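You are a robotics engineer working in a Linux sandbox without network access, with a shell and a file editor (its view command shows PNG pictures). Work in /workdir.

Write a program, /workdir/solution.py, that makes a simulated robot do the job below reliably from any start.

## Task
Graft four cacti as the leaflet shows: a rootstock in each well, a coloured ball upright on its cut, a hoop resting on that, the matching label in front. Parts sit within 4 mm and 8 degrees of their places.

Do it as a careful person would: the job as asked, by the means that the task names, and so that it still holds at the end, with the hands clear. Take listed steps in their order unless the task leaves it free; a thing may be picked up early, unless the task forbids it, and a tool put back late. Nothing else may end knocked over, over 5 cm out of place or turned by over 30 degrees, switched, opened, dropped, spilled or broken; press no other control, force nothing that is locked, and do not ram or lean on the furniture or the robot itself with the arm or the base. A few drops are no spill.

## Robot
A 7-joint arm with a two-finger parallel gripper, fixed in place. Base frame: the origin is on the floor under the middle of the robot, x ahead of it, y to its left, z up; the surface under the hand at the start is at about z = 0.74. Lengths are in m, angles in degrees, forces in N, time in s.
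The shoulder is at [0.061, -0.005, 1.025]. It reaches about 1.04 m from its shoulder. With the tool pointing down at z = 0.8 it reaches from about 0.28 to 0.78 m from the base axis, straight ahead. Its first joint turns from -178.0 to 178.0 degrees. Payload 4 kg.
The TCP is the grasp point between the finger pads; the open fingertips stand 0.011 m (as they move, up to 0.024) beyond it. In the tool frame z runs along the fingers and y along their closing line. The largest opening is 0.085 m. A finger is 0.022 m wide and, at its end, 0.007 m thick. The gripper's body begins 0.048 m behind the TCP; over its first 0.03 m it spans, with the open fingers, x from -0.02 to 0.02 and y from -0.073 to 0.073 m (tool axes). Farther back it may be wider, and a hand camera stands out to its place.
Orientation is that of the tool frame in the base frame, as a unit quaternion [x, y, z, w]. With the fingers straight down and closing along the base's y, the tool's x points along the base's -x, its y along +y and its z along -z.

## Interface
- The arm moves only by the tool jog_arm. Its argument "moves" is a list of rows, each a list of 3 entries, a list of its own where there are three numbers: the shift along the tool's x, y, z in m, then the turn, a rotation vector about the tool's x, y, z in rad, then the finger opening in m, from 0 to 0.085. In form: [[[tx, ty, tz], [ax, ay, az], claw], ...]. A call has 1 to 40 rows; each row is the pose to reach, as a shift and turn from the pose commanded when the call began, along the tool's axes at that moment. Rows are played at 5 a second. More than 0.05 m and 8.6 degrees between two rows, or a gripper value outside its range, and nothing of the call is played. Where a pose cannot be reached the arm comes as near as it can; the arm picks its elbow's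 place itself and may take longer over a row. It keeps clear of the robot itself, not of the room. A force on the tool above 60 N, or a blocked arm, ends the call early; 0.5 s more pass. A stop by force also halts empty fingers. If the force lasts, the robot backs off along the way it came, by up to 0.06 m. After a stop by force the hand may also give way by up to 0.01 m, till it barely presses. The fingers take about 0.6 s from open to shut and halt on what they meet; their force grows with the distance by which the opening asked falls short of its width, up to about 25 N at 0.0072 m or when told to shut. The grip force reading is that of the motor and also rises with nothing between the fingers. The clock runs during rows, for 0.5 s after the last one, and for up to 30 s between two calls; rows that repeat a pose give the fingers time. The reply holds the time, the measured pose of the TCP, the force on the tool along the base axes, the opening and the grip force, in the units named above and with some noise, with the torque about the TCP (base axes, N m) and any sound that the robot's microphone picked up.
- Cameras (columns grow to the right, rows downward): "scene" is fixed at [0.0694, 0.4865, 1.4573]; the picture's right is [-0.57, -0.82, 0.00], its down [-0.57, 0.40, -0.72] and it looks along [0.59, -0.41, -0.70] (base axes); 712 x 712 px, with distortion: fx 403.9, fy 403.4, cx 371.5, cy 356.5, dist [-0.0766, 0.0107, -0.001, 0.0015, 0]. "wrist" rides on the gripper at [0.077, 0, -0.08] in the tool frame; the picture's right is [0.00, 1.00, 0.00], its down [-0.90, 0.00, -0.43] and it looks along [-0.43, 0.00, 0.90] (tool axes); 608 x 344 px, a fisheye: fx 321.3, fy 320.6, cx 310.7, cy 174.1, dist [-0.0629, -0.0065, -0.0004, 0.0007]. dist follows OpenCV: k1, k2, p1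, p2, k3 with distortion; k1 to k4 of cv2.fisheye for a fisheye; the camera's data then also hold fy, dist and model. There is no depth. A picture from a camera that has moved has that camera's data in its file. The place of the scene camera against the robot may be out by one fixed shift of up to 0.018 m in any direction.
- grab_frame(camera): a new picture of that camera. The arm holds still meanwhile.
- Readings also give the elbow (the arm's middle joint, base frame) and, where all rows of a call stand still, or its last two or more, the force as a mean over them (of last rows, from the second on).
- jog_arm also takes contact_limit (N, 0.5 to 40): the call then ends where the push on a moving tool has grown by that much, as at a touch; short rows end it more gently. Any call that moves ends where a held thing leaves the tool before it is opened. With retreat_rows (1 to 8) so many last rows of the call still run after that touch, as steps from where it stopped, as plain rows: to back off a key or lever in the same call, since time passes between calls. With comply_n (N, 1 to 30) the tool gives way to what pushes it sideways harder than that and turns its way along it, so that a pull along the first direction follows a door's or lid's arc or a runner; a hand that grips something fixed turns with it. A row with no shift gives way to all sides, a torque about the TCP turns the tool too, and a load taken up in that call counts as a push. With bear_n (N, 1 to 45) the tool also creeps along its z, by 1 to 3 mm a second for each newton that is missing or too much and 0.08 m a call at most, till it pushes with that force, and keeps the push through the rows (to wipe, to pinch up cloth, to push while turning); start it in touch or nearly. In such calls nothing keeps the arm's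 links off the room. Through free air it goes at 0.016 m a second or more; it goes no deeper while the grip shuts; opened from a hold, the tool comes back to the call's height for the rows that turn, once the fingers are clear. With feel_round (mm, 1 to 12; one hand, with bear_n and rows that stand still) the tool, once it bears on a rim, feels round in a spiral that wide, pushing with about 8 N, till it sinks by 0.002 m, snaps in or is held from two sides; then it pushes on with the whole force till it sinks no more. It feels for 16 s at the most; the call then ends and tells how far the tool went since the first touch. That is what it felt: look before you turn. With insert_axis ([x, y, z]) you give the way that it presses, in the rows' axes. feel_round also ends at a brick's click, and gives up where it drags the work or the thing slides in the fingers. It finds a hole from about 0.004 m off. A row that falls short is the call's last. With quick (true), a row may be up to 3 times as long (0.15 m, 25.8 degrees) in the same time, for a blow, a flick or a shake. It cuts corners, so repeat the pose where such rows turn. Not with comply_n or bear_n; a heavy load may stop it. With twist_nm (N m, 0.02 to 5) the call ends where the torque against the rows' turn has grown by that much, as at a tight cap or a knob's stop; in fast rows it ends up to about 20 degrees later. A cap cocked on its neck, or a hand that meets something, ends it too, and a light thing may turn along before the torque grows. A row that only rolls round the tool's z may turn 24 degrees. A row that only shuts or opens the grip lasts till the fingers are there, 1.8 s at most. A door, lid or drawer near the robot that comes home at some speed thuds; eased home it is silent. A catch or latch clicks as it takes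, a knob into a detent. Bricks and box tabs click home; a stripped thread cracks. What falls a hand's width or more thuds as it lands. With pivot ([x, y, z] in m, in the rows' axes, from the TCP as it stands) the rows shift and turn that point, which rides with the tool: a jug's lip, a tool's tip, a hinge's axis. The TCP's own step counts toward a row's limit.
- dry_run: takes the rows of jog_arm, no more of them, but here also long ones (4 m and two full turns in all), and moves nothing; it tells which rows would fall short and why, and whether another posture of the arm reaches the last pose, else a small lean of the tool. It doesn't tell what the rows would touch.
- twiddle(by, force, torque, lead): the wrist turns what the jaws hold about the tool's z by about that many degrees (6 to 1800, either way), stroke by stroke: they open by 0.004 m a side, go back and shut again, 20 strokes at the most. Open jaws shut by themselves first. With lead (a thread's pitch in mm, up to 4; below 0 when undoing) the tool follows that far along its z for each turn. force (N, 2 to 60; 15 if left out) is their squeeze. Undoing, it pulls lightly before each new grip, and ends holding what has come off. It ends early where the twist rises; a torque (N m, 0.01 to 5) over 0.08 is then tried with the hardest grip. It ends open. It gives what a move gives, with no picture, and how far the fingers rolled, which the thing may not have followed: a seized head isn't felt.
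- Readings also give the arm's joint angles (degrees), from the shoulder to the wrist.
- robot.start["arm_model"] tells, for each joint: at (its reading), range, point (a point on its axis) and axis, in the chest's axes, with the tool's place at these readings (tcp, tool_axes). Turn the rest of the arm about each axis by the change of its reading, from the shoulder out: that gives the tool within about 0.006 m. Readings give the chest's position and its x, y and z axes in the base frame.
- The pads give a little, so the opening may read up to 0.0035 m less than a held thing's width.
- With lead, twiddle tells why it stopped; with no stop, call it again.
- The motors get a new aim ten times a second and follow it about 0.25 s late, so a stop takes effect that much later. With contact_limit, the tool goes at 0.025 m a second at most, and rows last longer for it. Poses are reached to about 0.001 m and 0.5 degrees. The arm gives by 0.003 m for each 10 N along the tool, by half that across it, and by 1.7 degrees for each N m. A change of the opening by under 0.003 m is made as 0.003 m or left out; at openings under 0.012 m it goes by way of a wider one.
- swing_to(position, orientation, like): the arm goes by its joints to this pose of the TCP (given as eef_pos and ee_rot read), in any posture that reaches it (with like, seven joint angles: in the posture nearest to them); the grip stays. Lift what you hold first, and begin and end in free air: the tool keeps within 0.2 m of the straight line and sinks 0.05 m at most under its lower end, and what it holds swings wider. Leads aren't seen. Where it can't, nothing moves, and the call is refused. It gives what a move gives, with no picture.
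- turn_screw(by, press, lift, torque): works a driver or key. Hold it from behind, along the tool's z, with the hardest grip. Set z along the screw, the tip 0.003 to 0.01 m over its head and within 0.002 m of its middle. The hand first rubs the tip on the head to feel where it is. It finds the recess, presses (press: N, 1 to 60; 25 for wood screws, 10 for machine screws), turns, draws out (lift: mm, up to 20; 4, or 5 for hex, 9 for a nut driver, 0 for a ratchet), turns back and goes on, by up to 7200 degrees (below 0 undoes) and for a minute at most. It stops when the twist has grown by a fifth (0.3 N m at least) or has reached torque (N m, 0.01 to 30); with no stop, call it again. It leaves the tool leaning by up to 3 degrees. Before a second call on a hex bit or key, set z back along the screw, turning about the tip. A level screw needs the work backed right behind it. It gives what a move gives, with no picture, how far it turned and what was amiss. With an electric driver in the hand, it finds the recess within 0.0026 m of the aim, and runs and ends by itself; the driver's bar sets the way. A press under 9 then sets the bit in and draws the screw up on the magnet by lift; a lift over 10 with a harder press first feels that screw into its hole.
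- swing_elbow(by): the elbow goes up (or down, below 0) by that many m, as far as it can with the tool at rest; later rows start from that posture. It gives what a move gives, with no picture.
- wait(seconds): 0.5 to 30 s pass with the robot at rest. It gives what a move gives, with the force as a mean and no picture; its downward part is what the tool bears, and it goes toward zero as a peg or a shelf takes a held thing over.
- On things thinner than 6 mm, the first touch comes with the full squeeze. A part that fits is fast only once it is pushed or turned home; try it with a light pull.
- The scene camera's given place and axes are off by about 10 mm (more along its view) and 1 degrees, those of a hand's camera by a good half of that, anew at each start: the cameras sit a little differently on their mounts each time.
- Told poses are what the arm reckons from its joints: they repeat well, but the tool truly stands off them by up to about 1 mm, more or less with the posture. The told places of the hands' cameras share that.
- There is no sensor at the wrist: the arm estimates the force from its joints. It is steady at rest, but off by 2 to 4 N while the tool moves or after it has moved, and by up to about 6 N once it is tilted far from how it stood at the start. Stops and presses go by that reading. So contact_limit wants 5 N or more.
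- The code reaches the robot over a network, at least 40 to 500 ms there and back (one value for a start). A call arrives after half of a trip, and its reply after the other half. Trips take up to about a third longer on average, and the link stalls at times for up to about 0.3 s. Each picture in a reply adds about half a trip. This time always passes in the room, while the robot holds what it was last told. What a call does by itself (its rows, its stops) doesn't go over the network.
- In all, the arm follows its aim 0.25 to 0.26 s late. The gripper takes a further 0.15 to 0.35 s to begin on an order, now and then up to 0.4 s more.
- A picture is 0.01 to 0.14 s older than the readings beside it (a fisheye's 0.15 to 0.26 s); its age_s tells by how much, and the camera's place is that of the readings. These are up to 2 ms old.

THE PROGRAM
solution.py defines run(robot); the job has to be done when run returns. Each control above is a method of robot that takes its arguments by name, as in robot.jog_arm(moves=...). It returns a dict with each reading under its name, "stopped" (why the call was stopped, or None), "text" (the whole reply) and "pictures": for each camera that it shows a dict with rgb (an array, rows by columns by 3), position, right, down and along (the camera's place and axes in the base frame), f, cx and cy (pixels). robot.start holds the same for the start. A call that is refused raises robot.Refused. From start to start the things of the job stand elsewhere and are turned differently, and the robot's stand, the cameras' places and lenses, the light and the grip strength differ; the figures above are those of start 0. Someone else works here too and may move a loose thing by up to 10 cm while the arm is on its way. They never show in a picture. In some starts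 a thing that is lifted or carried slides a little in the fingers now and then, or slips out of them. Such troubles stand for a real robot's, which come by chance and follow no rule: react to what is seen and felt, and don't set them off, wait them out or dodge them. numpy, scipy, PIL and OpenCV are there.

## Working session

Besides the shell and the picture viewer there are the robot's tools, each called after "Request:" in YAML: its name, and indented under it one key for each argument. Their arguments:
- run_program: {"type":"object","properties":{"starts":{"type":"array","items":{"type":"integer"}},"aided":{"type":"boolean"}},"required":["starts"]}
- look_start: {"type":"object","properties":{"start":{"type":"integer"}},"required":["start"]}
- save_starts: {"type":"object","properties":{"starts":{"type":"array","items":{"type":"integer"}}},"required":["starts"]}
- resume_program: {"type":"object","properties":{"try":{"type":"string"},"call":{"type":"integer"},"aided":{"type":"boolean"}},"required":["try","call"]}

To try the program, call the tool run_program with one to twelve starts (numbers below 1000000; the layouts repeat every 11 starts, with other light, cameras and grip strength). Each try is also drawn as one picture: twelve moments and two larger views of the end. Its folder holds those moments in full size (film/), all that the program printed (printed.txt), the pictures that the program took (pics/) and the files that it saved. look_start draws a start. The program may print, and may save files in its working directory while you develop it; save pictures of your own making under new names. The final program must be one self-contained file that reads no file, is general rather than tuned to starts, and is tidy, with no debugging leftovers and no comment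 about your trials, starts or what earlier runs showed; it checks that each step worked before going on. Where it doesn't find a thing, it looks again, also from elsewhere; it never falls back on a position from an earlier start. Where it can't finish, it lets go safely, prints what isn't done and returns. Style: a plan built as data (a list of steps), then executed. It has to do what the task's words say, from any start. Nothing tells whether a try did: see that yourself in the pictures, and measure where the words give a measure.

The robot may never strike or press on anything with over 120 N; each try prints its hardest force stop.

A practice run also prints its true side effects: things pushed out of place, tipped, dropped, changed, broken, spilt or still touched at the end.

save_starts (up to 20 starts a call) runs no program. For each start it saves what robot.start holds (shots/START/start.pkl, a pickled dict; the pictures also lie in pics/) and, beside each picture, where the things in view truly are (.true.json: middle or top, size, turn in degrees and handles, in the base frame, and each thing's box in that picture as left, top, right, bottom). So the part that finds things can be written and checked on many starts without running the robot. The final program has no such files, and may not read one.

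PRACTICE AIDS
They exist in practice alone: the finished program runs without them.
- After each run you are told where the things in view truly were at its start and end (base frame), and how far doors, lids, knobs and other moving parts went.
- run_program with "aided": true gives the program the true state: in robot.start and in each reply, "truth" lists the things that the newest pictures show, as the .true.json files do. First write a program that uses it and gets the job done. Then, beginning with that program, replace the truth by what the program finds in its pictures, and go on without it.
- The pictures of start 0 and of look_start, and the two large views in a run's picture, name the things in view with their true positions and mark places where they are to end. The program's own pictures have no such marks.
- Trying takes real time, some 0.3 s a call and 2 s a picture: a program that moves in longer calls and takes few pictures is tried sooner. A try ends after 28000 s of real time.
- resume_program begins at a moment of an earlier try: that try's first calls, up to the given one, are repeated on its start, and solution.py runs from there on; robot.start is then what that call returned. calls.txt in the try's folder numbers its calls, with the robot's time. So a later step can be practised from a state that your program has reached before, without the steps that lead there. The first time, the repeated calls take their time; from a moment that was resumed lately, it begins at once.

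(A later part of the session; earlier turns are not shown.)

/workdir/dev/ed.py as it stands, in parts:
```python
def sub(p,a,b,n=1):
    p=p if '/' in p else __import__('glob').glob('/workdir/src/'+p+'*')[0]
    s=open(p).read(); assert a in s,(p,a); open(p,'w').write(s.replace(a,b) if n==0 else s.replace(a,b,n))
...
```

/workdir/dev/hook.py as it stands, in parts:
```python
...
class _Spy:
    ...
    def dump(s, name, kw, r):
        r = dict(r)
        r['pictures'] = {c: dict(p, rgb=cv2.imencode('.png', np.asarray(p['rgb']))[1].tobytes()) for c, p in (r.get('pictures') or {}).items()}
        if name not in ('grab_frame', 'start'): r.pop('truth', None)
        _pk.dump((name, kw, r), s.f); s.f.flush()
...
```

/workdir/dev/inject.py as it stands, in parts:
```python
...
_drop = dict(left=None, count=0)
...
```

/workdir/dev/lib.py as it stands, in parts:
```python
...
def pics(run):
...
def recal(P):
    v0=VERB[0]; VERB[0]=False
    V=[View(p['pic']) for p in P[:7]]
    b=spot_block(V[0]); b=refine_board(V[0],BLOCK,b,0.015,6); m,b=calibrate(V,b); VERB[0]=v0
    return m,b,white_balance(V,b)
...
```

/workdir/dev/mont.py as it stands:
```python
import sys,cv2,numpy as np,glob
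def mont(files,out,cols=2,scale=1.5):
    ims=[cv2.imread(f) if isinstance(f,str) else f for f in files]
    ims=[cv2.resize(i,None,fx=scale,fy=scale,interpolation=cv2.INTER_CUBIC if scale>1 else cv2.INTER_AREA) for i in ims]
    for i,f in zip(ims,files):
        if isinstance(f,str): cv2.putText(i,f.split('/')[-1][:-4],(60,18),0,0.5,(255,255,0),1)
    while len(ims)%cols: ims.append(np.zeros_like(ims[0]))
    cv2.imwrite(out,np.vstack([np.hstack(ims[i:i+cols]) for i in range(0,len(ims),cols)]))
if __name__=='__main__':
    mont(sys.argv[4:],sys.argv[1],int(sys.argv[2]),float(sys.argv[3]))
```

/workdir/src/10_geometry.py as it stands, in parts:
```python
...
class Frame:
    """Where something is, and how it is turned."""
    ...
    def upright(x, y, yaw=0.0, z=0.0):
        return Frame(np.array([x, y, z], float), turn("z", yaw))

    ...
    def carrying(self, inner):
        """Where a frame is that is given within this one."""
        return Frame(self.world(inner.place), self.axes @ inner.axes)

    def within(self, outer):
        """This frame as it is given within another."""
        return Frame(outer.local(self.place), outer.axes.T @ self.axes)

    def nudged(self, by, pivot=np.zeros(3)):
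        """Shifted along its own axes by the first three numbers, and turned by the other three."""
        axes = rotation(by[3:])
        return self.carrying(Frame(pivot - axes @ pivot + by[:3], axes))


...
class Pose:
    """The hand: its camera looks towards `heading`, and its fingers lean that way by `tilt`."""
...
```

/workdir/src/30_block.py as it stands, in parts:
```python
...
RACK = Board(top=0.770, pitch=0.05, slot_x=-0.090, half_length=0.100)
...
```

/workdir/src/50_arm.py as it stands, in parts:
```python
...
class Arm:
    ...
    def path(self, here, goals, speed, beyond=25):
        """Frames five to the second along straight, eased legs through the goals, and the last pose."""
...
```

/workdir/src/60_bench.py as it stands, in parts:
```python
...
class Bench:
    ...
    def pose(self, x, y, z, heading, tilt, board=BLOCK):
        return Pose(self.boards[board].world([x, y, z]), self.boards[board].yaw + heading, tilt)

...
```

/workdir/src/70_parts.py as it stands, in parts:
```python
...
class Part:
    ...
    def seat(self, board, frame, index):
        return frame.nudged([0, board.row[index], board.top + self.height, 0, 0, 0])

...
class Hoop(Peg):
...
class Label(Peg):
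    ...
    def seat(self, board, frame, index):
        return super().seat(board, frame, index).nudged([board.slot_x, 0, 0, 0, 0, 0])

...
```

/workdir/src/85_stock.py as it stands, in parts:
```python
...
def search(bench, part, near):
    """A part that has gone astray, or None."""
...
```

```bash
cd /workdir && cat src/80_handling.py src/85_stock.py src/90_run.py; cat dev/hook.py dev/inject.py dev/inj.sh dev/build.sh
```

```text
# ---------------------------------------------------------------- handling

# Places in the block's frame where a part may be set down on the table.
SPOTS = np.array([[-0.19, -0.2, TABLE], [-0.19, 0.0, TABLE], [-0.19, 0.2, TABLE],
                  [-0.08, 0.30, TABLE], [0.02, 0.28, TABLE]])
HANDY = 95  # a part is laid with its top turned this far from the direction away from the robot


@dataclass(frozen=True)
class Berth:
    """A pose in which the held part can be let go, on the table or at a (board, index)."""
    pose: Pose
    socket: tuple = ()


def seat_berths(bench, grip, sockets, spins):
    return [Berth(grip.standing(grip.part.seat(board, bench.boards[board], index), spin), (board, index))
            for board, index in sockets for spin in spins]


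def store_berths(bench, grip):
    """Where a part can stand until it is needed: a plant on the table, the others in the rack."""
    part = grip.part
    if not part.can_stand(grip):
        return []
    if isinstance(part, Plant):
        return [Berth(grip.standing(bench.block.nudged([*spot + part.foot * UP, 0, 0, 0]), spin))
                for spot in SPOTS for spin in range(0, 360, 30)]
    seats = [part.seat(RACK, bench.boards[RACK], index) for index in range(len(RACK.row))]
    free = [(RACK, index) for index, seat in enumerate(seats)
            if all(np.linalg.norm(seat.place - thing.frame.place) > 0.015 for thing in bench.loose)]
    return seat_berths(bench, grip, free, part.spins)


def lying_berths(bench, grip):
    """Where a fallen part can be laid so that it is handy to stand up."""
    return [Berth(grip.laying(place, azimuth(place) + HANDY))
            for place in bench.block.world(SPOTS) if grip.is_square]


def open_berths(bench, grip):
    """Where a part can be put down as it is, with room all round."""
    return [Berth(grip.resting(place, grip.pose)) for place in bench.block.world(SPOTS)]


def remedies(bench, thing):
    """The kinds of berths that bring a fallen or hemmed-in thing nearer to its seat, best first."""
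    middle, top = thing.frame.world(thing.kind.middle), azimuth(thing.frame.axes[:, 2])
    in_the_open = any(apart(middle, place) < 0.03 for place in bench.block.world(SPOTS))
    handy = thing.frame.lean < 110 and abs(wrapped(top - azimuth(middle) - HANDY)) < 20
    return [store_berths, lying_berths, open_berths][:3 - in_the_open - (in_the_open and handy)]


def best_berth(bench, grip, berths):
    """The roomiest and nearest of the berths, or None if none can be used."""
    points = np.concatenate([grip.hand, grip.held.world(grip.part.shape.points)])

    def cost(berth):
        return (bench.cost(berth.pose.shifted(0.002 * UP), grip.hand if berth.socket else points)
                + 0.02 * apart(berth.pose.place, grip.pose.place))

    best = min(berths, key=cost, default=None)
    return best if best and cost(best) < np.inf else None


def close_on(bench, grip):
    arm = bench.arm
    width = arm.set_fingers(grip.width - grip.part.squeeze)
    note('  width', width, arm.reading['grasp_force'], arm.reading['wrist_force'])  # DEV
    if not max(grip.width - 0.0038, 0.001) < width < grip.width + 0.003:
        bench.missed_grips[grip.part, round(grip.width, 3)] += 1
        raise Trouble("the fingers did not close on it")
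    arm.load = grip


def pick(bench, thing, grip):
    arm, part = bench.arm, thing.kind
    bench.travel(grip.pose.shifted((0.04 + part.shape.high[2]) * UP), grip.opening)
    frame = part.confirm(bench.look(), thing)
    if frame is None:
        raise Trouble("it is no longer there")
    pose = grip.pose.shifted(frame.place - thing.frame.place)
    arm.move(pose.raised_to(arm.pose.place[2]), speed=0.05)
    if arm.feel_to(pose.shifted(0.004 * grip.grazing * UP)) and arm.hand.place[2] > pose.place[2] + 0.003:
        raise Trouble("something is in the fingers' way")
    if grip.grazing:
        arm.feel_to(pose.shifted(-0.005 * UP), 0.002, 5)
        note('  grazed', (arm.hand.place - pose.place) * 1000, arm.reading['wrist_force'])  # DEV
        grip = replace(grip, held=frame.within(pose.raised_to(arm.hand.place[2]).frame))
    close_on(bench, grip)
    if isinstance(part, Plant) and thing.stands:
        held = (part.fit([bench.look()], frame, LEVEL_SHIFTS) or frame).within(arm.hand)
        if np.linalg.norm(held.place - grip.held.place) < 0.005:
            arm.load = replace(grip, held=Frame(held.place * [1, 0, 1], grip.held.axes))


def release(arm, opening):
    """Open the fingers and draw them back along themselves."""
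    arm.load = None
    arm.set_fingers(opening)
    arm.move(arm.pose.shifted(-0.045 * arm.pose.axes[:, 2]), speed=0.05)


def deliver(bench, berth):
    """Take the held part to a berth and leave it there."""
    arm, part, held = bench.arm, bench.arm.load.part, bench.arm.load.held
    start, end = (pose.frame.carrying(held).within(bench.block) for pose in (arm.pose, berth.pose))
    bench.carry(berth.pose.shifted(part.hover * UP), part.corners(start, end))
    if berth.socket:
        part.put_in(bench, *berth.socket)
    else:
        arm.feel_to(berth.pose.shifted(-0.01 * UP), 0.006, 5)
        note('  down', (arm.hand.place - berth.pose.place) * 1000)  # DEV
    release(arm, arm.load.opening)


def relocate(bench, thing, *choices):
    """Move a thing to a berth from the first choice that has one; tells whether there was a way to."""
    part = thing.kind
    grips = part.standing_grips(thing.frame) if thing.stands else part.fallen_grips(thing.frame)
    costs = np.array([bench.cost(grip.pose, grip.hand) + grip.doubt
                      + 0.006 * bench.missed_grips[part, round(grip.width, 3)] for grip in grips])
    grips = [grips[index] for index in np.argsort(costs)[:np.isfinite(costs).sum()]]
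    loose, bench.loose = bench.loose, [other for other in bench.loose if other is not thing]
    for berths_for, grip in product(choices, grips):
        berth = best_berth(bench, grip, berths_for(bench, grip))
        if berth:
            note('  relocate', part, thing.frame, grip.pose, grip.width, berths_for.__name__, berth.pose, berth.socket[1:])  # DEV
            pick(bench, thing, grip)
            deliver(bench, berth)
            return True
    note('  no way', part, thing.frame, len(grips))  # DEV
    bench.loose = loose
    return False


def let_go(bench):
    """After a mishap, put away what the hand holds and draw back."""
    arm = bench.arm
    try:
        berth = arm.load and best_berth(bench, arm.load, store_berths(bench, arm.load))
        if berth:
            deliver(bench, berth)
            return
    except Trouble as trouble:
        print(f"While putting a part away: {trouble}.")
    try:
        if arm.load:
            arm.feel_to(arm.pose.raised_to(TABLE), 0.015)
        release(arm, max(arm.opening, arm.reading["opening"] + 0.012 * (arm.reading["grasp_force"] > 3)))
    except Trouble as trouble:
        print(f"While letting go: {trouble}.")


# ---------------------------------------------------------------- taking stock

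# Hand poses as x, y, z, heading and tilt, in the frame of the block or, for RACK_LOOK, the rack.
BLOCK_LOOKS = [(-0.06, 0.07, 0.95, 0, 22), (-0.06, -0.07, 0.95, 0, 22)]
RACK_LOOK = (-0.085, 0.005, 0.955, 0, 25)
RACK_SEARCH = [(-0.08, -0.33, 0.96, 0, 25), (-0.08, -0.25, 1.02, -30, 20), (-0.08, 0.33, 0.96, 20, 25)]
PLANT_SEARCH = [(-0.02, 0.29, 0.98, 25, 8), (-0.10, 0.30, 0.98, 100, 0), (0.04, 0.27, 0.97, 60, 10),
                (-0.16, 0.30, 0.98, 40, 0), (-0.14, 0.12, 0.96, 90, 0)]
TABLE_SEARCH = box((-0.16, 0.0, 0.14), (-0.4, -0.2, 0.0, 0.2, 0.42), (TABLE,))
LEAFLET = 0.2  # patches of colour farther back than this are taken for the leaflet's pictures


def missing(bench):
    """How many of each kind of part are neither seated nor known to lie anywhere."""
    return Counter(step.part for step in PLAN) - Counter(thing.kind for thing in bench.parts)


def find_rack(bench):
    """Find the rack by the labels and hoops that stand in it."""
    for view in bench.looks(bench.pose(*station) for station in RACK_SEARCH):
        bars = patches(view, view.painted(BLUE), RACK.top + Hoop.height, (0.09, 0.014), bench.block)
        if len(bars) >= len(RACK.row):
            rack = Frame.upright(*np.mean(bars[:len(RACK.row)], 0)[:2], bench.block.yaw)
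            view.boards.append(Thing(RACK, rack))
            pairs = racked(view, rack, slack=0.01)
            shifts = [frame.place - thing.frame.place for thing, frame in pairs if thing.kind != Hoop()]
            note('  rack', rack, np.array(shifts) * 1000)  # DEV
            if len(shifts) >= 2:
                bench.boards[RACK] = replace(rack, place=rack.place + at_height(np.median(shifts, 0), 0))
                bench.loose += [thing for thing, _ in racked(view, bench.boards[RACK])]
                return
    raise Trouble("the rack is not found")


def racked(view, rack, slack=0.002):
    """The things that stand in the rack's places, each with its frame as seen."""
    pegs = dict.fromkeys(step.part for step in PLAN if isinstance(step.part, Peg))
    things = [Thing(part, part.seat(RACK, rack, index)) for part in pegs for index in range(len(RACK.row))]
    return [(thing, frame) for thing in things if (frame := thing.kind.sits([view], thing.frame, slack))]


def find_plants(bench):
    """Find the rootstocks and balls that stand ready on the table."""
    for view in bench.looks(bench.pose(*station) for station in PLANT_SEARCH):
        for part in missing(bench):
            for frame in part.spot(view, bench.block, bench.parts) if isinstance(part, Plant) else []:
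                if missing(bench)[part] and all(apart(frame.place, thing.frame.place) > 0.03
                                                for thing in bench.parts):
                    bench.loose.append(Thing(part, frame))
                    note('  spotted', part, frame, truly(part, frame))  # DEV
        if not any(isinstance(part, Plant) for part in missing(bench)):
            return


def check_block(bench):
    """See which steps are done."""
    views = list(bench.looks(bench.pose(*station) for station in BLOCK_LOOKS))
    before, bench.seated = bench.seated, {}
    for step in reversed(PLAN):
        seat = step.part.seat(BLOCK, bench.block, step.well)
        frame = step.part.sits(views, seat, 0.0007 * (step in before), bench.seated.values())
        if frame:
            bench.seated[step] = Thing(step.part, frame)


def check_rack(bench):
    """See what is left in the rack."""
    def is_racked(thing):
        return isinstance(thing.kind, Peg) and thing.stands and any(
            apart(thing.frame.place, thing.kind.seat(RACK, bench.boards[RACK], index).place) < 0.015
            for index in range(len(RACK.row)))

    for view in bench.looks([bench.pose(*RACK_LOOK, board=RACK)]):
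        bench.boards[RACK] = refine_board(view, RACK, bench.boards[RACK], least=4) or bench.boards[RACK]
        note('  rack', bench.boards[RACK].within(bench.block))  # DEV
        bench.loose = [thing for thing in bench.loose if not is_racked(thing)]
        bench.loose += [thing for thing, _ in racked(view, bench.boards[RACK])]


def check_plants(bench):
    """Forget the plants that are no longer where they stood."""
    def is_gone(thing, view):
        x, _, z = bench.arm.hand.local(thing.frame.place) - CAMERA
        in_view = view.sees(view.project(thing.frame.place), 30) and azimuth([z, -x]) < 35
        return in_view and thing.kind.shows(view, thing.frame) < 0.1

    for view in bench.looks([bench.pose(*PLANT_SEARCH[1])]):
        bench.loose = [thing for thing in bench.loose
                       if not (isinstance(thing.kind, Plant) and is_gone(thing, view))]


def examine(bench, part, place):
    """The part as it stands or lies near a place, seen from all round, or None."""
    for _ in range(2):
        views = bench.looks_round(place)
        frame = part.make_out(views, place, bench.parts) if views else None
        if frame is None or apart(frame.place, place) < 0.05:
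            break
        place = frame.place
    if frame is None or any(thing.distance(frame.place[None]) < 0.001 for thing in bench.parts):
        note('  examined', part, place, None, frame)  # DEV
        return None
    frame = part.scrutinise(bench, views, frame)
    note('  examined', part, place, frame, frame and truly(part, frame))  # DEV
    if frame.lean < part.most_lean:
        yaw = bench.block.yaw + (frame.yaw - bench.block.yaw + 90) % 180 - 90
        foot = frame.world(-part.foot * UP)
        x, y, _ = foot if isinstance(part, Peg) else frame.place
        frame = Frame.upright(x, y, yaw, TABLE + part.foot if foot[2] < TABLE + 0.005 else frame.place[2])
    return Thing(part, frame)


def traces(bench, part, near):
    """Places where a part may be, from looks over the table that begin near a place."""
    targets = [at_height(near, TABLE), *bench.block.world(TABLE_SEARCH)]
    for target in sorted(targets, key=lambda target: apart(target, near)):
        cameras = (at_height(target, 1.03) - back * unit(at_height(target, 0))
                   for back in (0.03, 0.1, -0.04, 0.2))
        poses = [pose for camera in cameras if (pose := bench.vantage(target, camera))]
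        for view in bench.looks(poses[:1], beyond=0):
            yield from (frame.place for frame in part.spot(view, bench.block, bench.parts))
            mask = view.painted(part.probes[0][0]) * view.clear_of(bench.parts)
            yield from (place for place in patches(view, mask, RACK.top, (0.012, 0.012), bench.block)
                        if apart(place, target) < 0.2 and bench.block.local(place)[0] < LEAFLET)


def search(bench, part, near):
    """A part that has gone astray, or None."""
    tried = []
    for place in traces(bench, part, near):
        if all(apart(place, other) > 0.05 for other in tried):
            tried.append(place)
            thing = examine(bench, part, place)
            if thing or len(tried) > 8:
                return thing
    return None


def take_stock(bench, vain_searches):
    """Learn anew which parts are seated and where the others are."""
    near = bench.arm.pose.place
    check_block(bench)
    plants_left = any(isinstance(thing.kind, Plant) for thing in bench.loose)
    if plants_left:
        check_plants(bench)
    if not plants_left or any(isinstance(part, Peg) for part in missing(bench)):
        check_rack(bench)
    for part in sorted(missing(bench).elements(), key=lambda part: -part.foot):
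        if vain_searches[part] < 2:
            note('  !! missing', part)  # DEV
            thing = search(bench, part, near)
            if thing:
                bench.loose.append(thing)
            else:
                vain_searches[part] += 1


# ---------------------------------------------------------------- the plan

@dataclass(frozen=True)
class Step:
    """A part and the well where it belongs; all steps of a stage come before the next stage."""
    stage: int
    part: Part
    well: int

    def __str__(self):
        return f"the {self.part} at well {self.well + 1}"


PLAN = [*(Step(1, Rootstock(), well) for well in reversed(range(len(ORDER)))),
        *(Step(2, Ball(colour), well) for well, colour in enumerate(ORDER)),
        *(Step(3, Hoop(), well) for well in range(len(ORDER))),
        *(Step(4, Label(colour), well) for well, colour in enumerate(ORDER))]
MOST_TRIES = 8


def next_step(bench, tries):
    """The first step that is not done though those before it at its well are, or None."""
    undone = [step for step in PLAN if step not in bench.seated]
    due = [step for step in undone if tries[step] < MOST_TRIES
           and not any(other.well == step.well and other.stage < step.stage for other in undone)]
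    ready = [thing.kind for thing in bench.loose if thing.stands]
    return min(due, key=lambda step: (step.stage, tries[step] // 3, step.part not in ready), default=None)


def clear_fallen(bench, tries):
    """Bring the topmost fallen part a move nearer to standing; tells whether one was moved.

    A part that can't be moved is forgotten now and then, so that it gets a fresh look.
    """
    fallen = [thing for thing in bench.loose if not thing.stands and tries[thing.kind] < 3 * MOST_TRIES]
    for thing in sorted(fallen, key=lambda thing: -thing.frame.place[2]):
        tries[thing.kind] += 1
        if relocate(bench, thing, *remedies(bench, thing)):
            return True
        if tries[thing.kind] % 3 == 0:
            bench.loose.remove(thing)
    return False


def advance(bench, step):
    """Seat the step's part, or take off the hoop that is in its way."""
    cover = Step(3, Hoop(), step.well)
    if step.stage < cover.stage and cover in bench.seated:
        hoop = Thing(cover.part, bench.seated.pop(cover).frame)
        if relocate(bench, hoop, store_berths):
            return
        raise Trouble("the hoop above it can't be taken off")

    def berths(bench, grip):
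        return seat_berths(bench, grip, [(BLOCK, step.well)], step.part.spins if isinstance(step.part, Plant) else [0])

    ready = [thing for thing in bench.loose if thing.kind == step.part and thing.stands]
    ready.sort(key=lambda thing: apart(thing.frame.place, bench.block.place))
    if not any(relocate(bench, thing, berths) for thing in ready):
        raise Trouble("it can't be reached" if ready else "it is not found standing")


def execute(bench):
    tries, vain_searches = Counter(), Counter()
    bench.find_block()
    find_rack(bench)
    find_plants(bench)
    current = not missing(bench)
    for _ in range(len(PLAN) * MOST_TRIES):
        step = None
        try:
            if not current:
                take_stock(bench, vain_searches)
            step, current = next_step(bench, tries), False
            if step is None:
                return
            note('==', step)  # DEV
            if not clear_fallen(bench, tries):
                tries[step] += 1
                advance(bench, step)
        except Trouble as trouble:
            note('  TROUBLE', trouble)  # DEV
            print(f"Trouble with {step or 'looking round'}: {trouble}.")
            let_go(bench)


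def run(robot):
    bench = Bench(robot)
    try:
        execute(bench)
    except (Trouble, robot.Refused) as trouble:
        note('  TROUBLE', trouble)  # DEV
        print(f"Can't go on: {trouble}.")
        let_go(bench)
    undone = [str(step) for step in PLAN if step not in bench.seated]
    print(f"Not done: {', '.join(undone)}." if undone else "All four cacti are grafted.")

# ---- development hook
import pickle as _pk, traceback as _tb
_out = []
def note(*a):
    if not _out: _out.append(open('out.txt', 'w'))
    with np.printoptions(precision=3, suppress=True, linewidth=200):
        print(*[round(float(x), 4) if isinstance(x, (float, np.floating)) else x for x in a], file=_out[0], flush=True)
Frame.__repr__ = lambda s: 'F(%.4f %.4f %.4f y%.1f l%.1f)' % (*s.place, s.yaw, s.lean)
Pose.__repr__ = lambda s: 'P(%.4f %.4f %.4f h%.1f t%.1f)' % (*s.place, s.heading, s.tilt)
class _Spy:
    def __init__(s, robot):
        s.r = robot; s.start = robot.start; s.Refused = robot.Refused; s.n = 0
        s.f = open('log.pkl', 'wb'); s.dump('start', {}, robot.start); s.calls = open('moves.txt', 'w')
    def dump(s, name, kw, r):
        r = dict(r)
        r['pictures'] = {c: dict(p, rgb=cv2.imencode('.png', np.asarray(p['rgb']))[1].tobytes()) for c, p in (r.get('pictures') or {}).items()}
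        if name not in ('grab_frame', 'start'): r.pop('truth', None)
        _pk.dump((name, kw, r), s.f); s.f.flush()
    def __getattr__(s, name):
        def call(**kw):
            r = getattr(s.r, name)(**kw); s.n += 1; s.dump(name, kw, r)
            if name == 'grab_frame':
                _Spy.truth = r.get('truth'); note('  [pic %d]' % s.n)
            elif 'eef_pos' in r:
                print(s.n, name, r['clock'], r['eef_pos'], r['joint angles'], r['wrist_force'], r['opening'], r['grasp_force'], r.get('heard', ''), (r['stopped'] or '')[:60], file=s.calls, flush=True)
                if r.get('heard') or (r['stopped'] and 'as was asked' not in r['stopped']): note('  [call %d]' % s.n, r.get('heard'), r['stopped'])
            return r
        return call
_Spy.truth = None
def truly(part, frame):
    name, mid = {'Rootstock': ('root', 0), 'Ball': (part.colour + ' cactus', .002), 'Hoop': ('hoop', -.062), 'Label': (part.colour + ' plant', -.02)}[type(part).__name__]
    near = frame.world([0, 0, mid])
    T = [t for t in (_Spy.truth or []) if name in t['name']]
    if not T: return ''
    t = min(T, key=lambda t: np.linalg.norm(np.array(t['centre']) - near))
    return 'TRUE-est %s yaw %s tilt %s' % (np.round((np.array(t['centre']) - near) * 1000, 1), t['yaw'], t['tilt'])
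_run = run
def run(robot):
    try: _run(_Spy(robot))
    except Exception: note(_tb.format_exc()); raise
# ---- development: make held parts fall
import os as _os
_RATES = dict(Rootstock=RATE_POT, Ball=RATE_BALL, Hoop=RATE_HOOP, Label=RATE_LABEL)
_carry, _play = Bench.carry, Arm.play
_drop = dict(left=None, count=0)
def _carry_dropping(self, goal, corners):
    dice = _drop.setdefault('dice', np.random.default_rng(int(abs(self.mount[0]) * 1e9)))
    if _drop['count'] < MOST_DROPS and dice.random() < _RATES[type(self.arm.load.part).__name__] * (1 if self.arm.hand.carrying(self.arm.load.held).lean < 10 else 0.2):
        _drop.update(left=int(dice.random() < 0.7), at=dice.random())
    _carry(self, goal, corners)
def _play_dropping(self, goals, speed, beyond=25, **options):
    if _drop['left'] is None: return _play(self, goals, speed, beyond, **options)
    if _drop['left'] > 0:
        _drop['left'] -= 1; return _play(self, goals, speed, beyond, **options)
    _drop['left'] = None; _drop['count'] += 1
    frames, last = self.path(self.pose, goals, speed, beyond)
    k = int(_drop['at'] * len(frames)); frames = (frames + frames[-1:] * 4)[:k + 3]
    note('  !! DROP', self.load.part, k, frames[-1])
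    opens = [self.opening] * k + [min(self.load.width + 0.006, 0.085)] * 6 + [self.opening] * 4
    frames += frames[-1:] * 7
    for first in range(0, len(frames), 40):
        batch = frames[first:first + 40]
        rows = [[row.place.tolist(), Rotation.from_matrix(row.axes).as_rotvec().tolist(), o] for row, o in zip((frame.within(self.aim) for frame in batch), opens[first:])]
        self.reading = self.robot.jog_arm(moves=rows); self.aim = batch[-1]
        if self.reading['stopped']: break
    self.adopt_measured(); self.load = None
    raise Trouble("it slipped out of the fingers")
Bench.carry, Arm.play = _carry_dropping, _play_dropping
#!/bin/sh
# inj.sh pot ball hoop label most
cd /workdir && echo "RATE_POT,RATE_BALL,RATE_HOOP,RATE_LABEL,MOST_DROPS=$1,$2,$3,$4,$5" > /tmp/rates.py && dev/build.sh /tmp/rates.py dev/inject.py
#!/bin/sh
# dev build: all sources + hook (+ optional extra files before the hook)
cd /workdir && cat src/*.py "$@" dev/hook.py > solution.py && python3 -c "import solution"
```

```bash
cd /workdir && cat dev/lib.py dev/ed.py dev/sum.py dev/judge.py; ls runs | tail -30; ls dev
```

```text
import glob,pickle,sys,os,json
import numpy as np, cv2
sys.path.insert(0,'/workdir/dev')
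from mont import mont
np.set_printoptions(precision=4,suppress=True,linewidth=200)
def note(*a):
    if VERB[0]: print(*a)
VERB=[True]
def truly(*a): return ""
for f in sorted(glob.glob('/workdir/src/*.py')):
    exec(compile(open(f).read(),f,'exec'),globals())
Frame.__repr__ = lambda s: 'F(%.4f %.4f %.4f y%.1f l%.1f)' % (*s.place, s.yaw, s.lean)
Pose.__repr__ = lambda s: 'P(%.4f %.4f %.4f h%.1f t%.1f)' % (*s.place, s.heading, s.tilt)
def load(run):
    out=[]
    with open('/workdir/runs/%s/log.pkl'%run,'rb') as f:
        while True:
            try: n,kw,r=pickle.load(f)
            except EOFError: break
            for c,p in r.get('pictures',{}).items():
                p['rgb']=cv2.imdecode(np.frombuffer(p['rgb'],np.uint8),1)
            out.append((n,kw,r))
    return out
def pics(run):
    L=load(run); out=[]; last=L[0][2]
    for i,(n,kw,r) in enumerate(L):
        if 'eef_pos' in r: last=r
        if n=='grab_frame' and 'wrist' in r['pictures']:
            out.append(dict(i=i,pic=r['pictures']['wrist'],reading=last,truth=r.get('truth')))
    import re
    n=[int(x) for x in re.findall(r'pic (\d+)',open('/workdir/runs/%s/out.txt'%run).read().split('calib')[0])][-7:]
    return L,[p for p in out if p['i']>=n[0]]
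def bgr(rgb): return np.clip(rgb,0,255).astype(np.uint8)[...,::-1].copy()
def draw(im,view,frame,shape,col=(0,255,0),k=1):
    for s in shape.solids:
        p,n=silhouette(view,frame,s)
        for q in (view.project(frame.world(p))+.5)*k-.5: cv2.circle(im,tuple(np.round(q).astype(int)),0 if k<2 else 1,col,-1)
def recal(P):
    v0=VERB[0]; VERB[0]=False
    V=[View(p['pic']) for p in P[:7]]
    b=spot_block(V[0]); b=refine_board(V[0],BLOCK,b,0.015,6); m,b=calibrate(V,b); VERB[0]=v0
    return m,b,white_balance(V,b)
def hand(p): return Frame(np.array(p['reading']['eef_pos']),Rotation.from_quat(p['reading']['ee_rot']).as_matrix())
def nearest(p,key,at):
    T=[t for t in p['truth'] if key in t['name']]
    return min(T,key=lambda t:np.linalg.norm((np.array(t['centre'])-at)[:2])) if T else None
def boards(b): return [Thing(BLOCK,b),Thing(RACK,b.nudged([.005,-.335,0,0,0,0]))]
def kind_of(t):
    n=t['name']; c=n.split()[0]
    return Rootstock() if 'root' in n else Hoop() if 'hoop' in n else Ball(c) if 'ball' in n else Label(c)
MID={'Rootstock':0,'Ball':.002,'Hoop':-.062,'Label':-.02}
OLD=['009_start0']+['010_start%d'%s for s in range(1,7)]+['011_start%d'%s for s in range(7,13)]
def show(view,part,frames,half=40,k=4,others=(),reach=0.003):
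    c=view.project(frames[0].world(part.middle)); x0,y0=np.round(c-half).astype(int)
    M=np.float32([[k,0,-x0*k+(k-1)/2],[0,k,-y0*k+(k-1)/2]]); im=cv2.warpAffine(bgr(view.rgb),M,(2*half*k,2*half*k),flags=cv2.INTER_CUBIC)
    for f,col in zip(frames,[(0,255,0),(255,255,0),(255,0,255)]):
        for s in part.shape.solids:
            p,n=silhouette(view,f,s); w=f.world(p); px=view.project(w)
            vis=~view.hidden(w+0.0005*n@view.axes[:,:2].T,[Thing(part,f),*others])
            for q in px[vis]@M[:,:2].T+M[:,2]: cv2.circle(im,tuple(np.round(q).astype(int)),1 if k>2 else 0,col,-1)
    return im
def true_things(P,b,skip):
    out=[]
    for t in {(t['name'],tuple(np.round(t['centre'],3))):t for p in P for t in p['truth']}.values():
        k=kind_of(t)
        if t['tilt']<5 and not (skip and t['centre']==skip['centre']): out.append(Thing(k,Frame.upright(*t['centre'][:2],b.yaw,t['centre'][2]-MID[type(k).__name__])))
    return out
def sub(p,a,b,n=1):
    p=p if '/' in p else __import__('glob').glob('/workdir/src/'+p+'*')[0]
    s=open(p).read(); assert a in s,(p,a); open(p,'w').write(s.replace(a,b) if n==0 else s.replace(a,b,n))
def between(p,a,b,new):
    p=p if '/' in p else __import__('glob').glob('/workdir/src/'+p+'*')[0]
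    s=open(p).read(); i=s.index(a); j=s.index(b,i) if b else len(s); open(p,'w').write(s[:i]+new+s[j:])
import sys,re,glob,collections
for d in sorted(sum([glob.glob('/workdir/runs/'+a+('' if 'start' in a else '_*')) for a in sys.argv[1:]],[])):
    out=[]; step=''; pic=0; last=''
    for l in open(d+'/out.txt'):
        if l.startswith('=='): step=''.join(w[0] for w in l.split()[-4:-3])+l.split()[-1]
        m=re.search(r'\[pic (\d+)',l)
        if m: pic=m.group(1)
        s=None
        if 'DROP' in l: s='DROP'
        elif 'left the tool' in l: s='LEFT'
        elif 'examined' in l:
            m=re.search(r'examined (.*?) \[.*?\] (?:None|F\(.* l(\S+)\) (?:TRUE-est \[(.*?)\] .*tilt (\d+))?)',l)
            s='ex:%s '%m.group(1).split()[-1]+('none' if not m.group(2) else 'l%.0f/%s e%.0f'%(float(m.group(2)),m.group(4),sum(float(x)**2 for x in (m.group(3) or '999').split())**.5))
        elif 'slipped out' in l or '!! missing' in l or 'thud' in l: pass
        elif '!! missed' in l: s='miss%.0f'%float(re.search(r'(\S+) *\]',l).group(1))
        elif re.search(r'TROUBLE|\[call|Error|refused|!!|no way',l): s=l.strip().replace('TROUBLE ','').split('F(')[0][:44]
        if s: out.append((s if last==(step,pic) else '%s@%s %s'%(step,pic,s))); last=(step,pic)
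    print(d.split('/')[-1],*out[:30],'...' if len(out)>30 else '',sep=' | ')
import sys,glob,pickle,re,numpy as np
for d in sorted(sum([glob.glob('/workdir/runs/'+a+('' if 'start' in a else '_*')) for a in sys.argv[1:]],[])):
    T=[]
    with open(d+'/log.pkl','rb') as f:
        try:
            while True:
                n,kw,r=pickle.load(f)
                if r.get('truth'): T.append(r['truth'])
        except EOFError: pass
    m=re.search(r'calib .* F\((\S+) (\S+) \S+ y(\S+)',open(d+'/out.txt').read()); x,y,a=map(float,m.groups()); c,s=np.cos(np.radians(a)),np.sin(np.radians(a))
    things=[t for tt in T[-3:] for t in tt]; out=[]; ok=True
    for name,px,z in (('root',0,.795),('%s cactus',0,.853),('hoop',0,.818),('%s plant',-.066,.788)):
        es=[];ts=[]
        for w,col in enumerate(('red','yellow','pink','orange')):
            py=.12-.08*w; g=np.array([x+c*px-s*py,y+s*px+c*py,z]); nm=name%col if '%' in name else name
            t=min([t for t in things if nm in t['name']] or [dict(centre=[0,0,0],tilt=0)],key=lambda t:np.linalg.norm(t['centre']-g)); es.append(np.linalg.norm(t['centre']-g)*1000); ts.append(t['tilt'])
        out.append('%s %.1fmm %d°'%(name[-5:],max(es),max(ts))); ok&=max(es)<4 and max(ts)<8
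    print(d.split('/')[-1],'OK ' if ok else 'BAD',*out,sep=' | ')
016_start112
016_start122
016_start137
017_start100
017_start119
017_start139
018_start119
019_start100
019_start102
019_start119
019_start9
020_start101
020_start103
020_start104
020_start105
021_start101
021_start103
021_start104
022_start103
022_start106
022_start107
022_start108
023_start103
023_start106
023_start109
023_start111
024_start113
024_start114
024_start115
024_start116
ballcases.py
balls.pkl
ballshow.py
balltest.py
base.py
build.sh
cal.pkl
cam.py
collect.py
cover.py
crop.py
det.py
drops.py
ed.py
exam.py
exams.py
fake.py
fallplan.py
fitstats.py
heldtest.py
hook.py
hoopcases.py
hoops.pkl
hooptest.py
hues.py
inj.sh
inject.py
ins.py
joints.py
judge.py
layouts.pkl
lib.py
lm.py
m1.py
m2.py
mont.py
p_view.py
plan.py
pots.py
rays.txt
rib_axis.txt
seats.py
slides.py
sum.py
t1.py
tip.py
tmp.py
tmp2.py
touch.py
track.py
```

```bash
cd /workdir && ls runs/024_start113; grep -n -E "relocate hoop|width|board|missed|TROUBLE|met |settle|pic 37[0-9]|pic 4[0-2][0-9]" runs/024_start113/out.txt | awk -F: '$1>0' | sed -n 30,110p | cut -c1-220
```

```text
calls.txt
film
film.png
log.pkl
moves.txt
out.txt
pics
printed.txt
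solution.py
247:  met False [-0.164  0.055 -0.889]
269:  relocate hoop F(0.5295 -0.4277 0.8740 y-10.4 l0.0) P(0.5034 -0.4229 0.8809 h-10.4 t10.0) 0.016 berths P(0.5609 -0.0773 0.8869 h-10.4 t10.0) (1,)
271:  width 0.0156 35.8 [0.4, 0.6, -2.1]
275:  board [ 0.209 -0.402  0.   ] F(0.5887 -0.0822 0.9326 y-10.4 l0.3) TRUE-est [ 0.1 -0.1  0.4] yaw -10.0 tilt 0
276:  met False [-0.14   0.486 -0.193]
298:  relocate hoop F(0.5205 -0.4769 0.8740 y-10.4 l0.0) P(0.4944 -0.4721 0.8809 h-10.4 t10.0) 0.016 berths P(0.5465 -0.1560 0.8869 h-10.4 t10.0) (2,)
300:  width 0.0161 35.4 [-1.1, 0.0, -0.6]
303:  TROUBLE it slipped out of the fingers
334:  relocate hoop F(0.2301 -0.2372 0.7451 y157.0 l178.2) P(0.2315 -0.2386 0.8160 h65.8 t40.0) 0.08 lying_berths P(0.3526 -0.2905 0.7529 h236.5 t-49.1) ()
336:  width 0.0809 35.7 [1.9, 3.3, 0.8]
370:  relocate hoop F(0.3905 -0.2338 0.7510 y146.5 l90.0) P(0.3553 -0.2869 0.7591 h236.5 t40.0) 0.08 store_berths P(0.5315 -0.4200 0.8104 h79.6 t-50.0) (1,)
371:  [pic 371]
372:  width 0.0809 36.1 [-1.5, 0.4, -1.0]
374:  [pic 377]
376:  board [-0.514  0.568  0.   ] F(0.5293 -0.4275 0.9257 y-4.3 l3.1) TRUE-est [ 4.  -1.2 -0.7] yaw 176.0 tilt 1
377:  !! missed [ 0.136 -0.391 27.254] [-0.6, -1.9, -1.0]
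378:  settle [-0.868 -0.003  0.711]
381:  board [-0.522  0.681  0.   ] F(0.5371 -0.4303 0.9243 y-12.5 l0.3) TRUE-est [-0.1  0.6  0.7] yaw 170.0 tilt 1
382:  !! missed [ 0.865 -0.099 23.504] [-1.1, -2.3, -2.4]
385:  board [0. 0. 0.] F(0.5284 -0.4277 0.9054 y-8.2 l3.5) TRUE-est [-2.6 -1.3  0.5] yaw 172.0 tilt 0
386:  !! missed [ 0.503  0.005 25.967] [0.2, 0.5, -2.4]
389:  board [-0.238  1.04   0.   ] F(0.5194 -0.4253 0.9048 y-9.8 l2.9) TRUE-est [-0.3 -0.2  0.2] yaw 170.0 tilt 3
390:  !! missed [ 0.358  0.365 25.99 ] [-0.6, -0.7, -1.1]
393:  board [-0.572  0.74   0.   ] F(0.5228 -0.4286 0.9048 y-9.9 l6.3) TRUE-est [-4.3 -3.4 -0.2] yaw 170.0 tilt 1
394:  !! missed [ 0.467  0.065 26.003] [-1.4, -0.3, -1.3]
395:  [pic 400]
397:  board [-0.746  0.502  0.   ] F(0.5161 -0.4207 0.9038 y-8.8 l4.8) TRUE-est [-0.5 -1.3  0. ] yaw 170.0 tilt 4
398:  !! missed [-0.718 -0.35  25.999] [-2.5, -0.8, -1.0]
399:  [pic 404]
401:  board [-0.337  0.987  0.   ] F(0.5255 -0.4271 0.9050 y-9.1 l3.6) TRUE-est [-0.3 -0.5 -0.1] yaw 168.0 tilt 2
402:  !! missed [ 0.362  0.011 25.736] [-0.2, 0.3, -1.7]
403:  [pic 408]
405:  board [-0.637  0.285  0.   ] F(0.5208 -0.4256 0.9048 y-12.3 l5.6) TRUE-est [-4.8 -2.3 -0.1] yaw 167.0 tilt 3
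406:  !! missed [ 0.483 -0.311 26.215] [-0.7, 1.0, -1.4]
407:  [pic 412]
409:  board [-0.576  0.248  0.   ] F(0.5117 -0.4204 0.9038 y-9.1 l5.4) TRUE-est [-1.3 -1.  -0.1] yaw 169.0 tilt 4
410:  !! missed [ 0.346 -0.346 26.232] [-2.0, -1.1, -1.0]
411:  [pic 416]
413:  board [-0.551  0.398  0.   ] F(0.5215 -0.4269 0.9043 y-10.8 l5.6) TRUE-est [-3.6 -3.2  0.4] yaw 168.0 tilt 2
414:  !! missed [ 0.01   0.059 26.052] [-0.5, -0.2, -2.2]
415:  [pic 420]
417:  board [-0.621  0.743  0.   ] F(0.5209 -0.4224 0.9044 y-10.4 l7.2) TRUE-est [-5.4 -3.1  0.2] yaw 168.0 tilt 4
418:  !! missed [ 0.194  0.178 26.215] [-1.2, 0.3, -0.9]
419:  [pic 424]
421:  board [-0.615  0.655  0.   ] F(0.5061 -0.4205 0.9036 y-9.6 l7.9) TRUE-est [-4.5 -4.6 -0.2] yaw 168.0 tilt 5
422:  !! missed [ 0.415 -0.353 26.402] [-0.5, -0.5, -0.7]
423:  [pic 428]
425:  board [-0.649  0.454  0.   ] F(0.5106 -0.4268 0.9034 y-9.0 l9.2) TRUE-est [-6.6 -8.3 -0.2] yaw 168.0 tilt 6
427:  TROUBLE it slipped out of the fingers
459:  relocate hoop F(0.4870 -0.4300 0.7840 y-139.9 l82.9) P(0.4873 -0.4898 0.8038 h309.5 t25.0) 0.004 store_berths P(0.5642 -0.4627 0.8305 h74.7 t-57.9) (2,)
461:  width 0.0047 33.0 [-1.0, -0.4, -2.1]
465:  board [0. 0. 0.] F(0.5197 -0.4789 0.9259 y-12.6 l5.1) TRUE-est [ 0.1 -1.2 -2.2] yaw -12.0 tilt 6
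466:  !! missed [ 0.002 -0.247 53.011] [-1.8, -1.5, 0.4]
467:  settle [-25.401   0.07   12.654]
470:  board [0. 0. 0.] F(0.5204 -0.4758 0.8986 y-10.4 l3.2) TRUE-est [ -4.    7.2 -23.7] yaw -97.0 tilt 87
471:  !! missed [ 0.295 -0.969 24.215] [-2.5, -0.3, -2.5]
474:  board [0. 0. 0.] F(0.5250 -0.4769 0.9042 y-10.3 l2.7) TRUE-est [ 1.7 -3.9 25.8] yaw -10.0 tilt 3
475:  !! missed [ 0.194 -1.728 23.765] [-2.0, -1.0, -1.3]
478:  board [0. 0. 0.] F(0.5213 -0.4779 0.9053 y-10.2 l3.0) TRUE-est [ 3.9  0.2 25.6] yaw -9.0 tilt 1
479:  !! missed [-0.15  -1.107 23.969] [-2.2, -1.4, -3.5]
482:  board [0. 0. 0.] F(0.5240 -0.4796 0.9046 y-10.3 l3.5) TRUE-est [ 1.8 -5.  26.3] yaw -9.0 tilt 3
483:  !! missed [-0.048 -0.493 24.95 ] [-1.8, -0.7, -1.8]
486:  board [0. 0. 0.] F(0.5241 -0.4733 0.9046 y-10.2 l3.7) TRUE-est [ 1.6 -6.6 26.3] yaw -9.0 tilt 0
487:  !! missed [ 0.26  -0.579 24.088] [-3.0, -1.9, -1.5]
490:  board [0. 0. 0.] F(0.5275 -0.4784 0.9046 y-10.4 l2.8) TRUE-est [ 2.  -8.2 26.3] yaw -9.0 tilt 3
491:  !! missed [-0.034 -0.751 23.448] [-1.4, 0.1, -1.9]
494:  board [0. 0. 0.] F(0.5220 -0.4788 0.9044 y-10.6 l4.0) TRUE-est [  1.9 -11.1  26.4] yaw -9.0 tilt 5
495:  !! missed [ 0.043 -1.544 24.064] [-3.4, 0.1, 2.3]
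498:  board [0. 0. 0.] F(0.5240 -0.4729 0.8997 y-10.8 l3.0) TRUE-est [ -8.8  -6.5 -25.8] yaw -96.0 tilt 86
499:  met False [ 0.162  0.212 -1.279]
542:  relocate hoop F(0.5030 -0.4586 0.8171 y-131.9 l86.9) P(0.4726 -0.4884 0.8664 h224.4 t45.0) 0.004 store_berths P(0.4613 -0.5163 0.8342 h169.5 t-41.9) (3,)
544:  width 0.0047 32.8 [-0.9, -1.2, -1.5]
548:  board [-0.087 -0.163  0.   ] F(0.5182 -0.5259 0.9253 y169.9 l3.1) TRUE-est [ 2.2 -0.3 -1.4] yaw 170.0 tilt 1
549:  !! missed [-0.043 -0.163 28.14 ] [-1.6, 1.2, -2.9]
550:  settle [-1.826  0.009  1.844]
553:  board [-0.383  0.251  0.   ] F(0.5134 -0.5268 0.9230 y170.2 l3.4) TRUE-est [4.3 0.3 0.9] yaw 170.0 tilt 2
554:  !! missed [-0.441  0.085 27.876] [-2.2, 1.1, -1.6]
557:  board [0.104 0.185 0.   ] F(0.5102 -0.5285 0.9047 y170.4 l2.1) TRUE-est [ 3.5 -0.2  1.3] yaw 170.0 tilt 5
558:  !! missed [-0.432 -0.673 27.004] [-2.1, 1.1, -1.4]
561:  board [-0.123 -0.163  0.   ] F(0.5103 -0.5264 0.9053 y170.4 l1.3) TRUE-est [ 1.5 -0.2  0.7] yaw 170.0 tilt 3
562:  !! missed [ 0.426 -0.115 27.002] [-1.5, 1.0, -2.6]
```

```bash
cd /workdir && export OMP_NUM_THREADS=1; cat dev/crop.py dev/mont.py; python3 dev/crop.py 0 0 608 344 2 1.5 024_start113:377,384,463,552; ls -la v/ | tail -5
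```

```text
import sys,cv2,numpy as np,pickle,os
sys.path.insert(0,'/workdir/dev')
from mont import mont
# crop.py x0 y0 x1 y1 cols scale run:pic,pic ...   (pic = call number as in out.txt)
if os.path.exists('/workdir/v/m1.png'): os.remove('/workdir/v/m1.png')
x0,y0,x1,y1,cols=map(int,sys.argv[1:6]); ims=[]
for a in sys.argv[7:]:
    r,ps=a.split(':'); L=[]
    with open('/workdir/runs/%s/log.pkl'%r,'rb') as f:
        try:
            while True: L.append(pickle.load(f))
        except EOFError: pass
    for p in ps.split(','):
        i=cv2.imdecode(np.frombuffer(list(L[int(p)][2]['pictures'].values())[-1]['rgb'],np.uint8),1)[y0:y1,x0:x1,::-1]
        i=np.clip(i*min(2,235/np.percentile(i,99.5)),0,255).astype(np.uint8)
        i=cv2.resize(i,None,fx=float(sys.argv[6]),fy=float(sys.argv[6]),interpolation=cv2.INTER_CUBIC if float(sys.argv[6])>1 else cv2.INTER_AREA)
        cv2.putText(i,p,(4,14),0,0.5,(255,255,0),1); ims.append(i)
mont(ims,'/workdir/v/m1.png',cols,1)
import sys,cv2,numpy as np,glob
def mont(files,out,cols=2,scale=1.5):
    ims=[cv2.imread(f) if isinstance(f,str) else f for f in files]
    ims=[cv2.resize(i,None,fx=scale,fy=scale,interpolation=cv2.INTER_CUBIC if scale>1 else cv2.INTER_AREA) for i in ims]
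    for i,f in zip(ims,files):
        if isinstance(f,str): cv2.putText(i,f.split('/')[-1][:-4],(60,18),0,0.5,(255,255,0),1)
    while len(ims)%cols: ims.append(np.zeros_like(ims[0]))
    cv2.imwrite(out,np.vstack([np.hstack(ims[i:i+cols]) for i in range(0,len(ims),cols)]))
if __name__=='__main__':
    mont(sys.argv[4:],sys.argv[1],int(sys.argv[2]),float(sys.argv[3]))
-rw-r--r--  1 agent agent 2674986 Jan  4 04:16 m1.png
-rw-r--r--  1 agent agent  435265 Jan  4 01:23 m2.png
-rw-r--r--  1 agent agent 2191355 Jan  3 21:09 m3.png
-rw-r--r--  1 agent agent 1277758 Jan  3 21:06 z0.png
-rw-r--r--  1 agent agent 1419315 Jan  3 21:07 z2.png
```

View /workdir/v/m1.png

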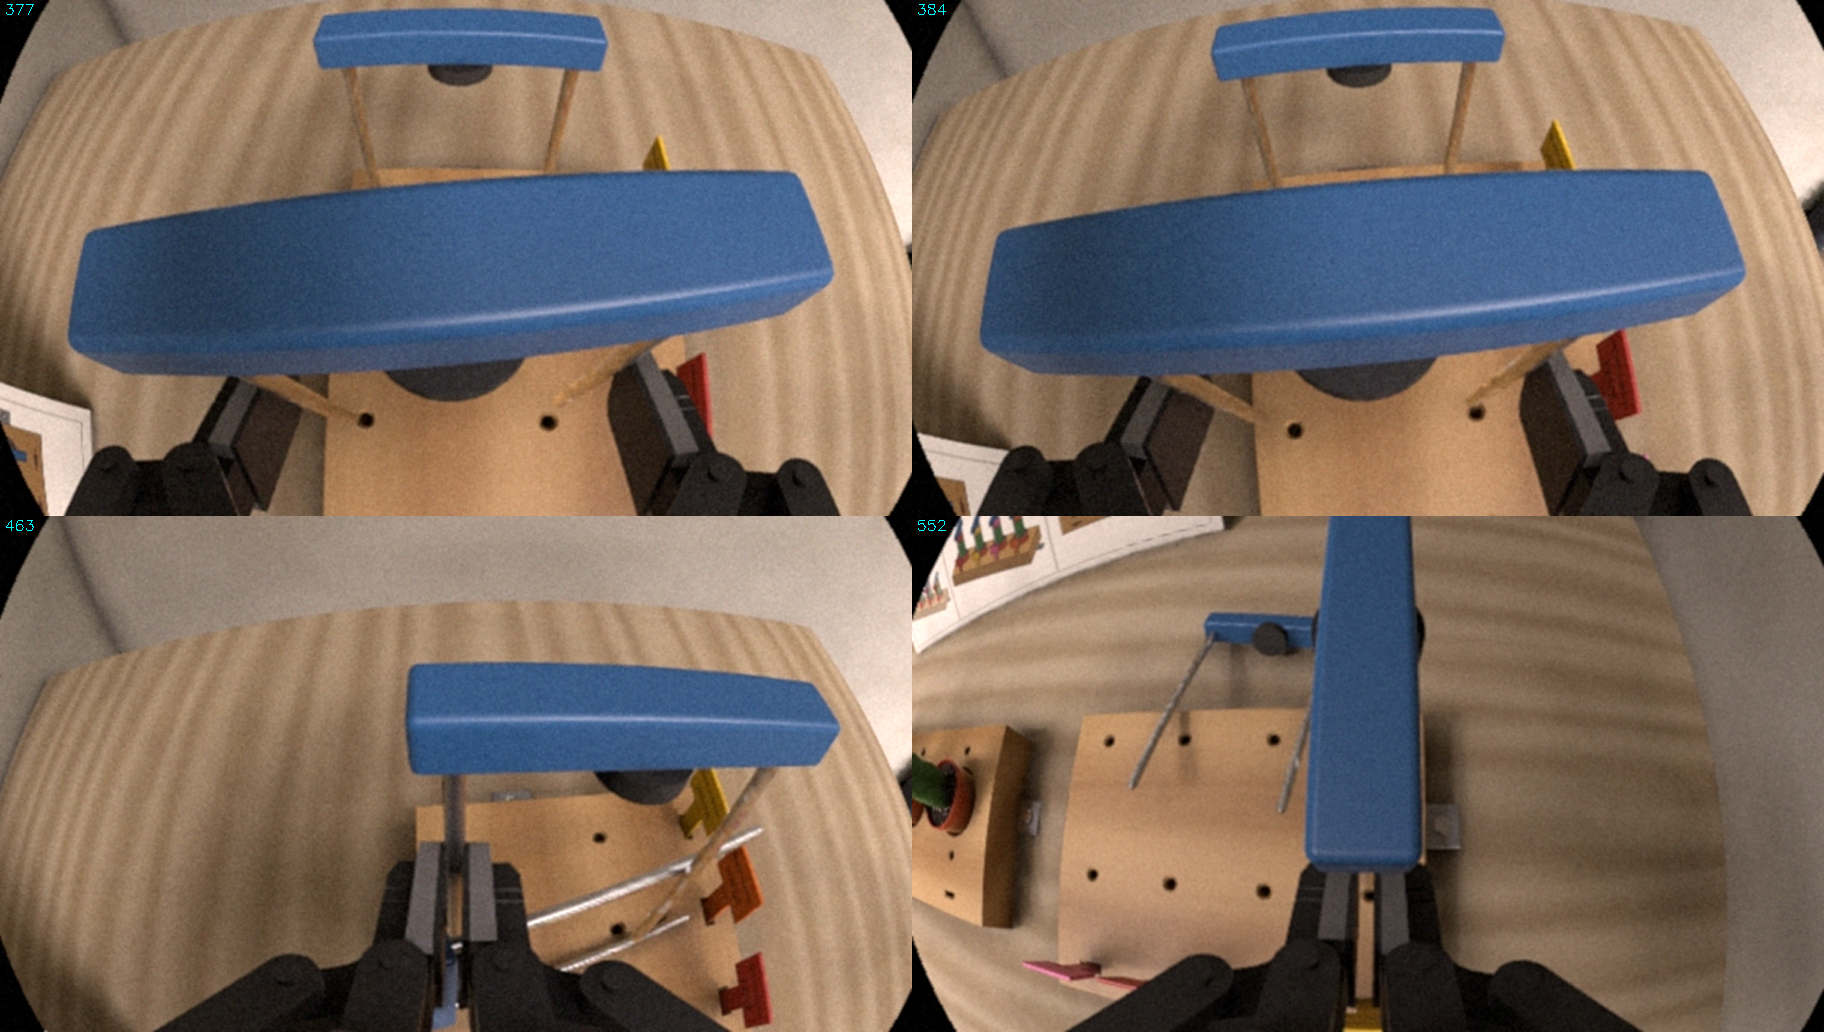

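```bash
cd /workdir && export OMP_NUM_THREADS=1; python3 - <<'E'
exec(open('dev/ed.py').read())
sub('/workdir/dev/inject.py',"    if _drop['left'] is None: return","    if self.load is None: _drop['left'] = None\n    if _drop['left'] is None: return")
E
cat > dev/legcases.py <<'E'
exec(open('/workdir/dev/lib.py').read())
import re
cases=[]
for d in sorted(glob.glob('/workdir/runs/0[12]*')):
    run=d.split('/')[-1]
    if int(run[:3])<15 or not os.path.exists(d+'/out.txt'): continue
    txt=open(d+'/out.txt').read()
    if not re.search(r'relocate hoop .*(0\.08|0\.004) store_berths',txt): continue
    L,P=pics(run); m,b,bal=recal(P); PI={p['i']:p for p in P}
    cur=None; pic=None; rack=b.nudged([.005,-.335,0,0,0,0])
    for l in txt.split('\n'):
        g=re.match(r'  rack F\((\S+) (\S+) \S+ y(\S+) l0.0\)$',l)
        if g: rack=b.carrying(Frame.upright(*map(float,g.groups())))
        g=re.search(r'\[pic (\d+)',l)
        if g: pic=int(g.group(1))
        g=re.search(r'relocate hoop F\(.* l(\S+)\) P.* (0\.08|0\.004) store_berths P\((\S+) (\S+) (\S+) h(\S+) t(\S+)\) \((\d)',l)
        if g:
            lean,w,x,y,z,h,t,i=map(float,g.groups()); pose=Pose(np.array([x,y,z]),h,t)
            cur=dict(run=run,w=w,lean=lean,held=Hoop().seat(RACK,rack,int(i)).within(pose.frame),tilt=t,n=0)
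        elif 'relocate' in l or 'TROUBLE' in l: cur=None
        elif cur and l.startswith('  board') and cur['n']<4 and PI[pic]['truth']:
            h=cur['held']; cases.append(dict(cur,held=(h.place,h.axes),p=PI[pic],cal=(m,bal),b=(b.place,b.axes),rack=(rack.place,rack.axes))); cur['n']+=1
    print(run,len(cases),flush=True)
pickle.dump(cases,open('/workdir/dev/legs.pkl','wb'))
E
python3 dev/legcases.py
```

```text
021_start101 2
021_start103 5
021_start104 9
022_start103 15
022_start106 19
022_start107 25
022_start108 31
023_start103 32
023_start106 40
023_start111 46
024_start113 62
```

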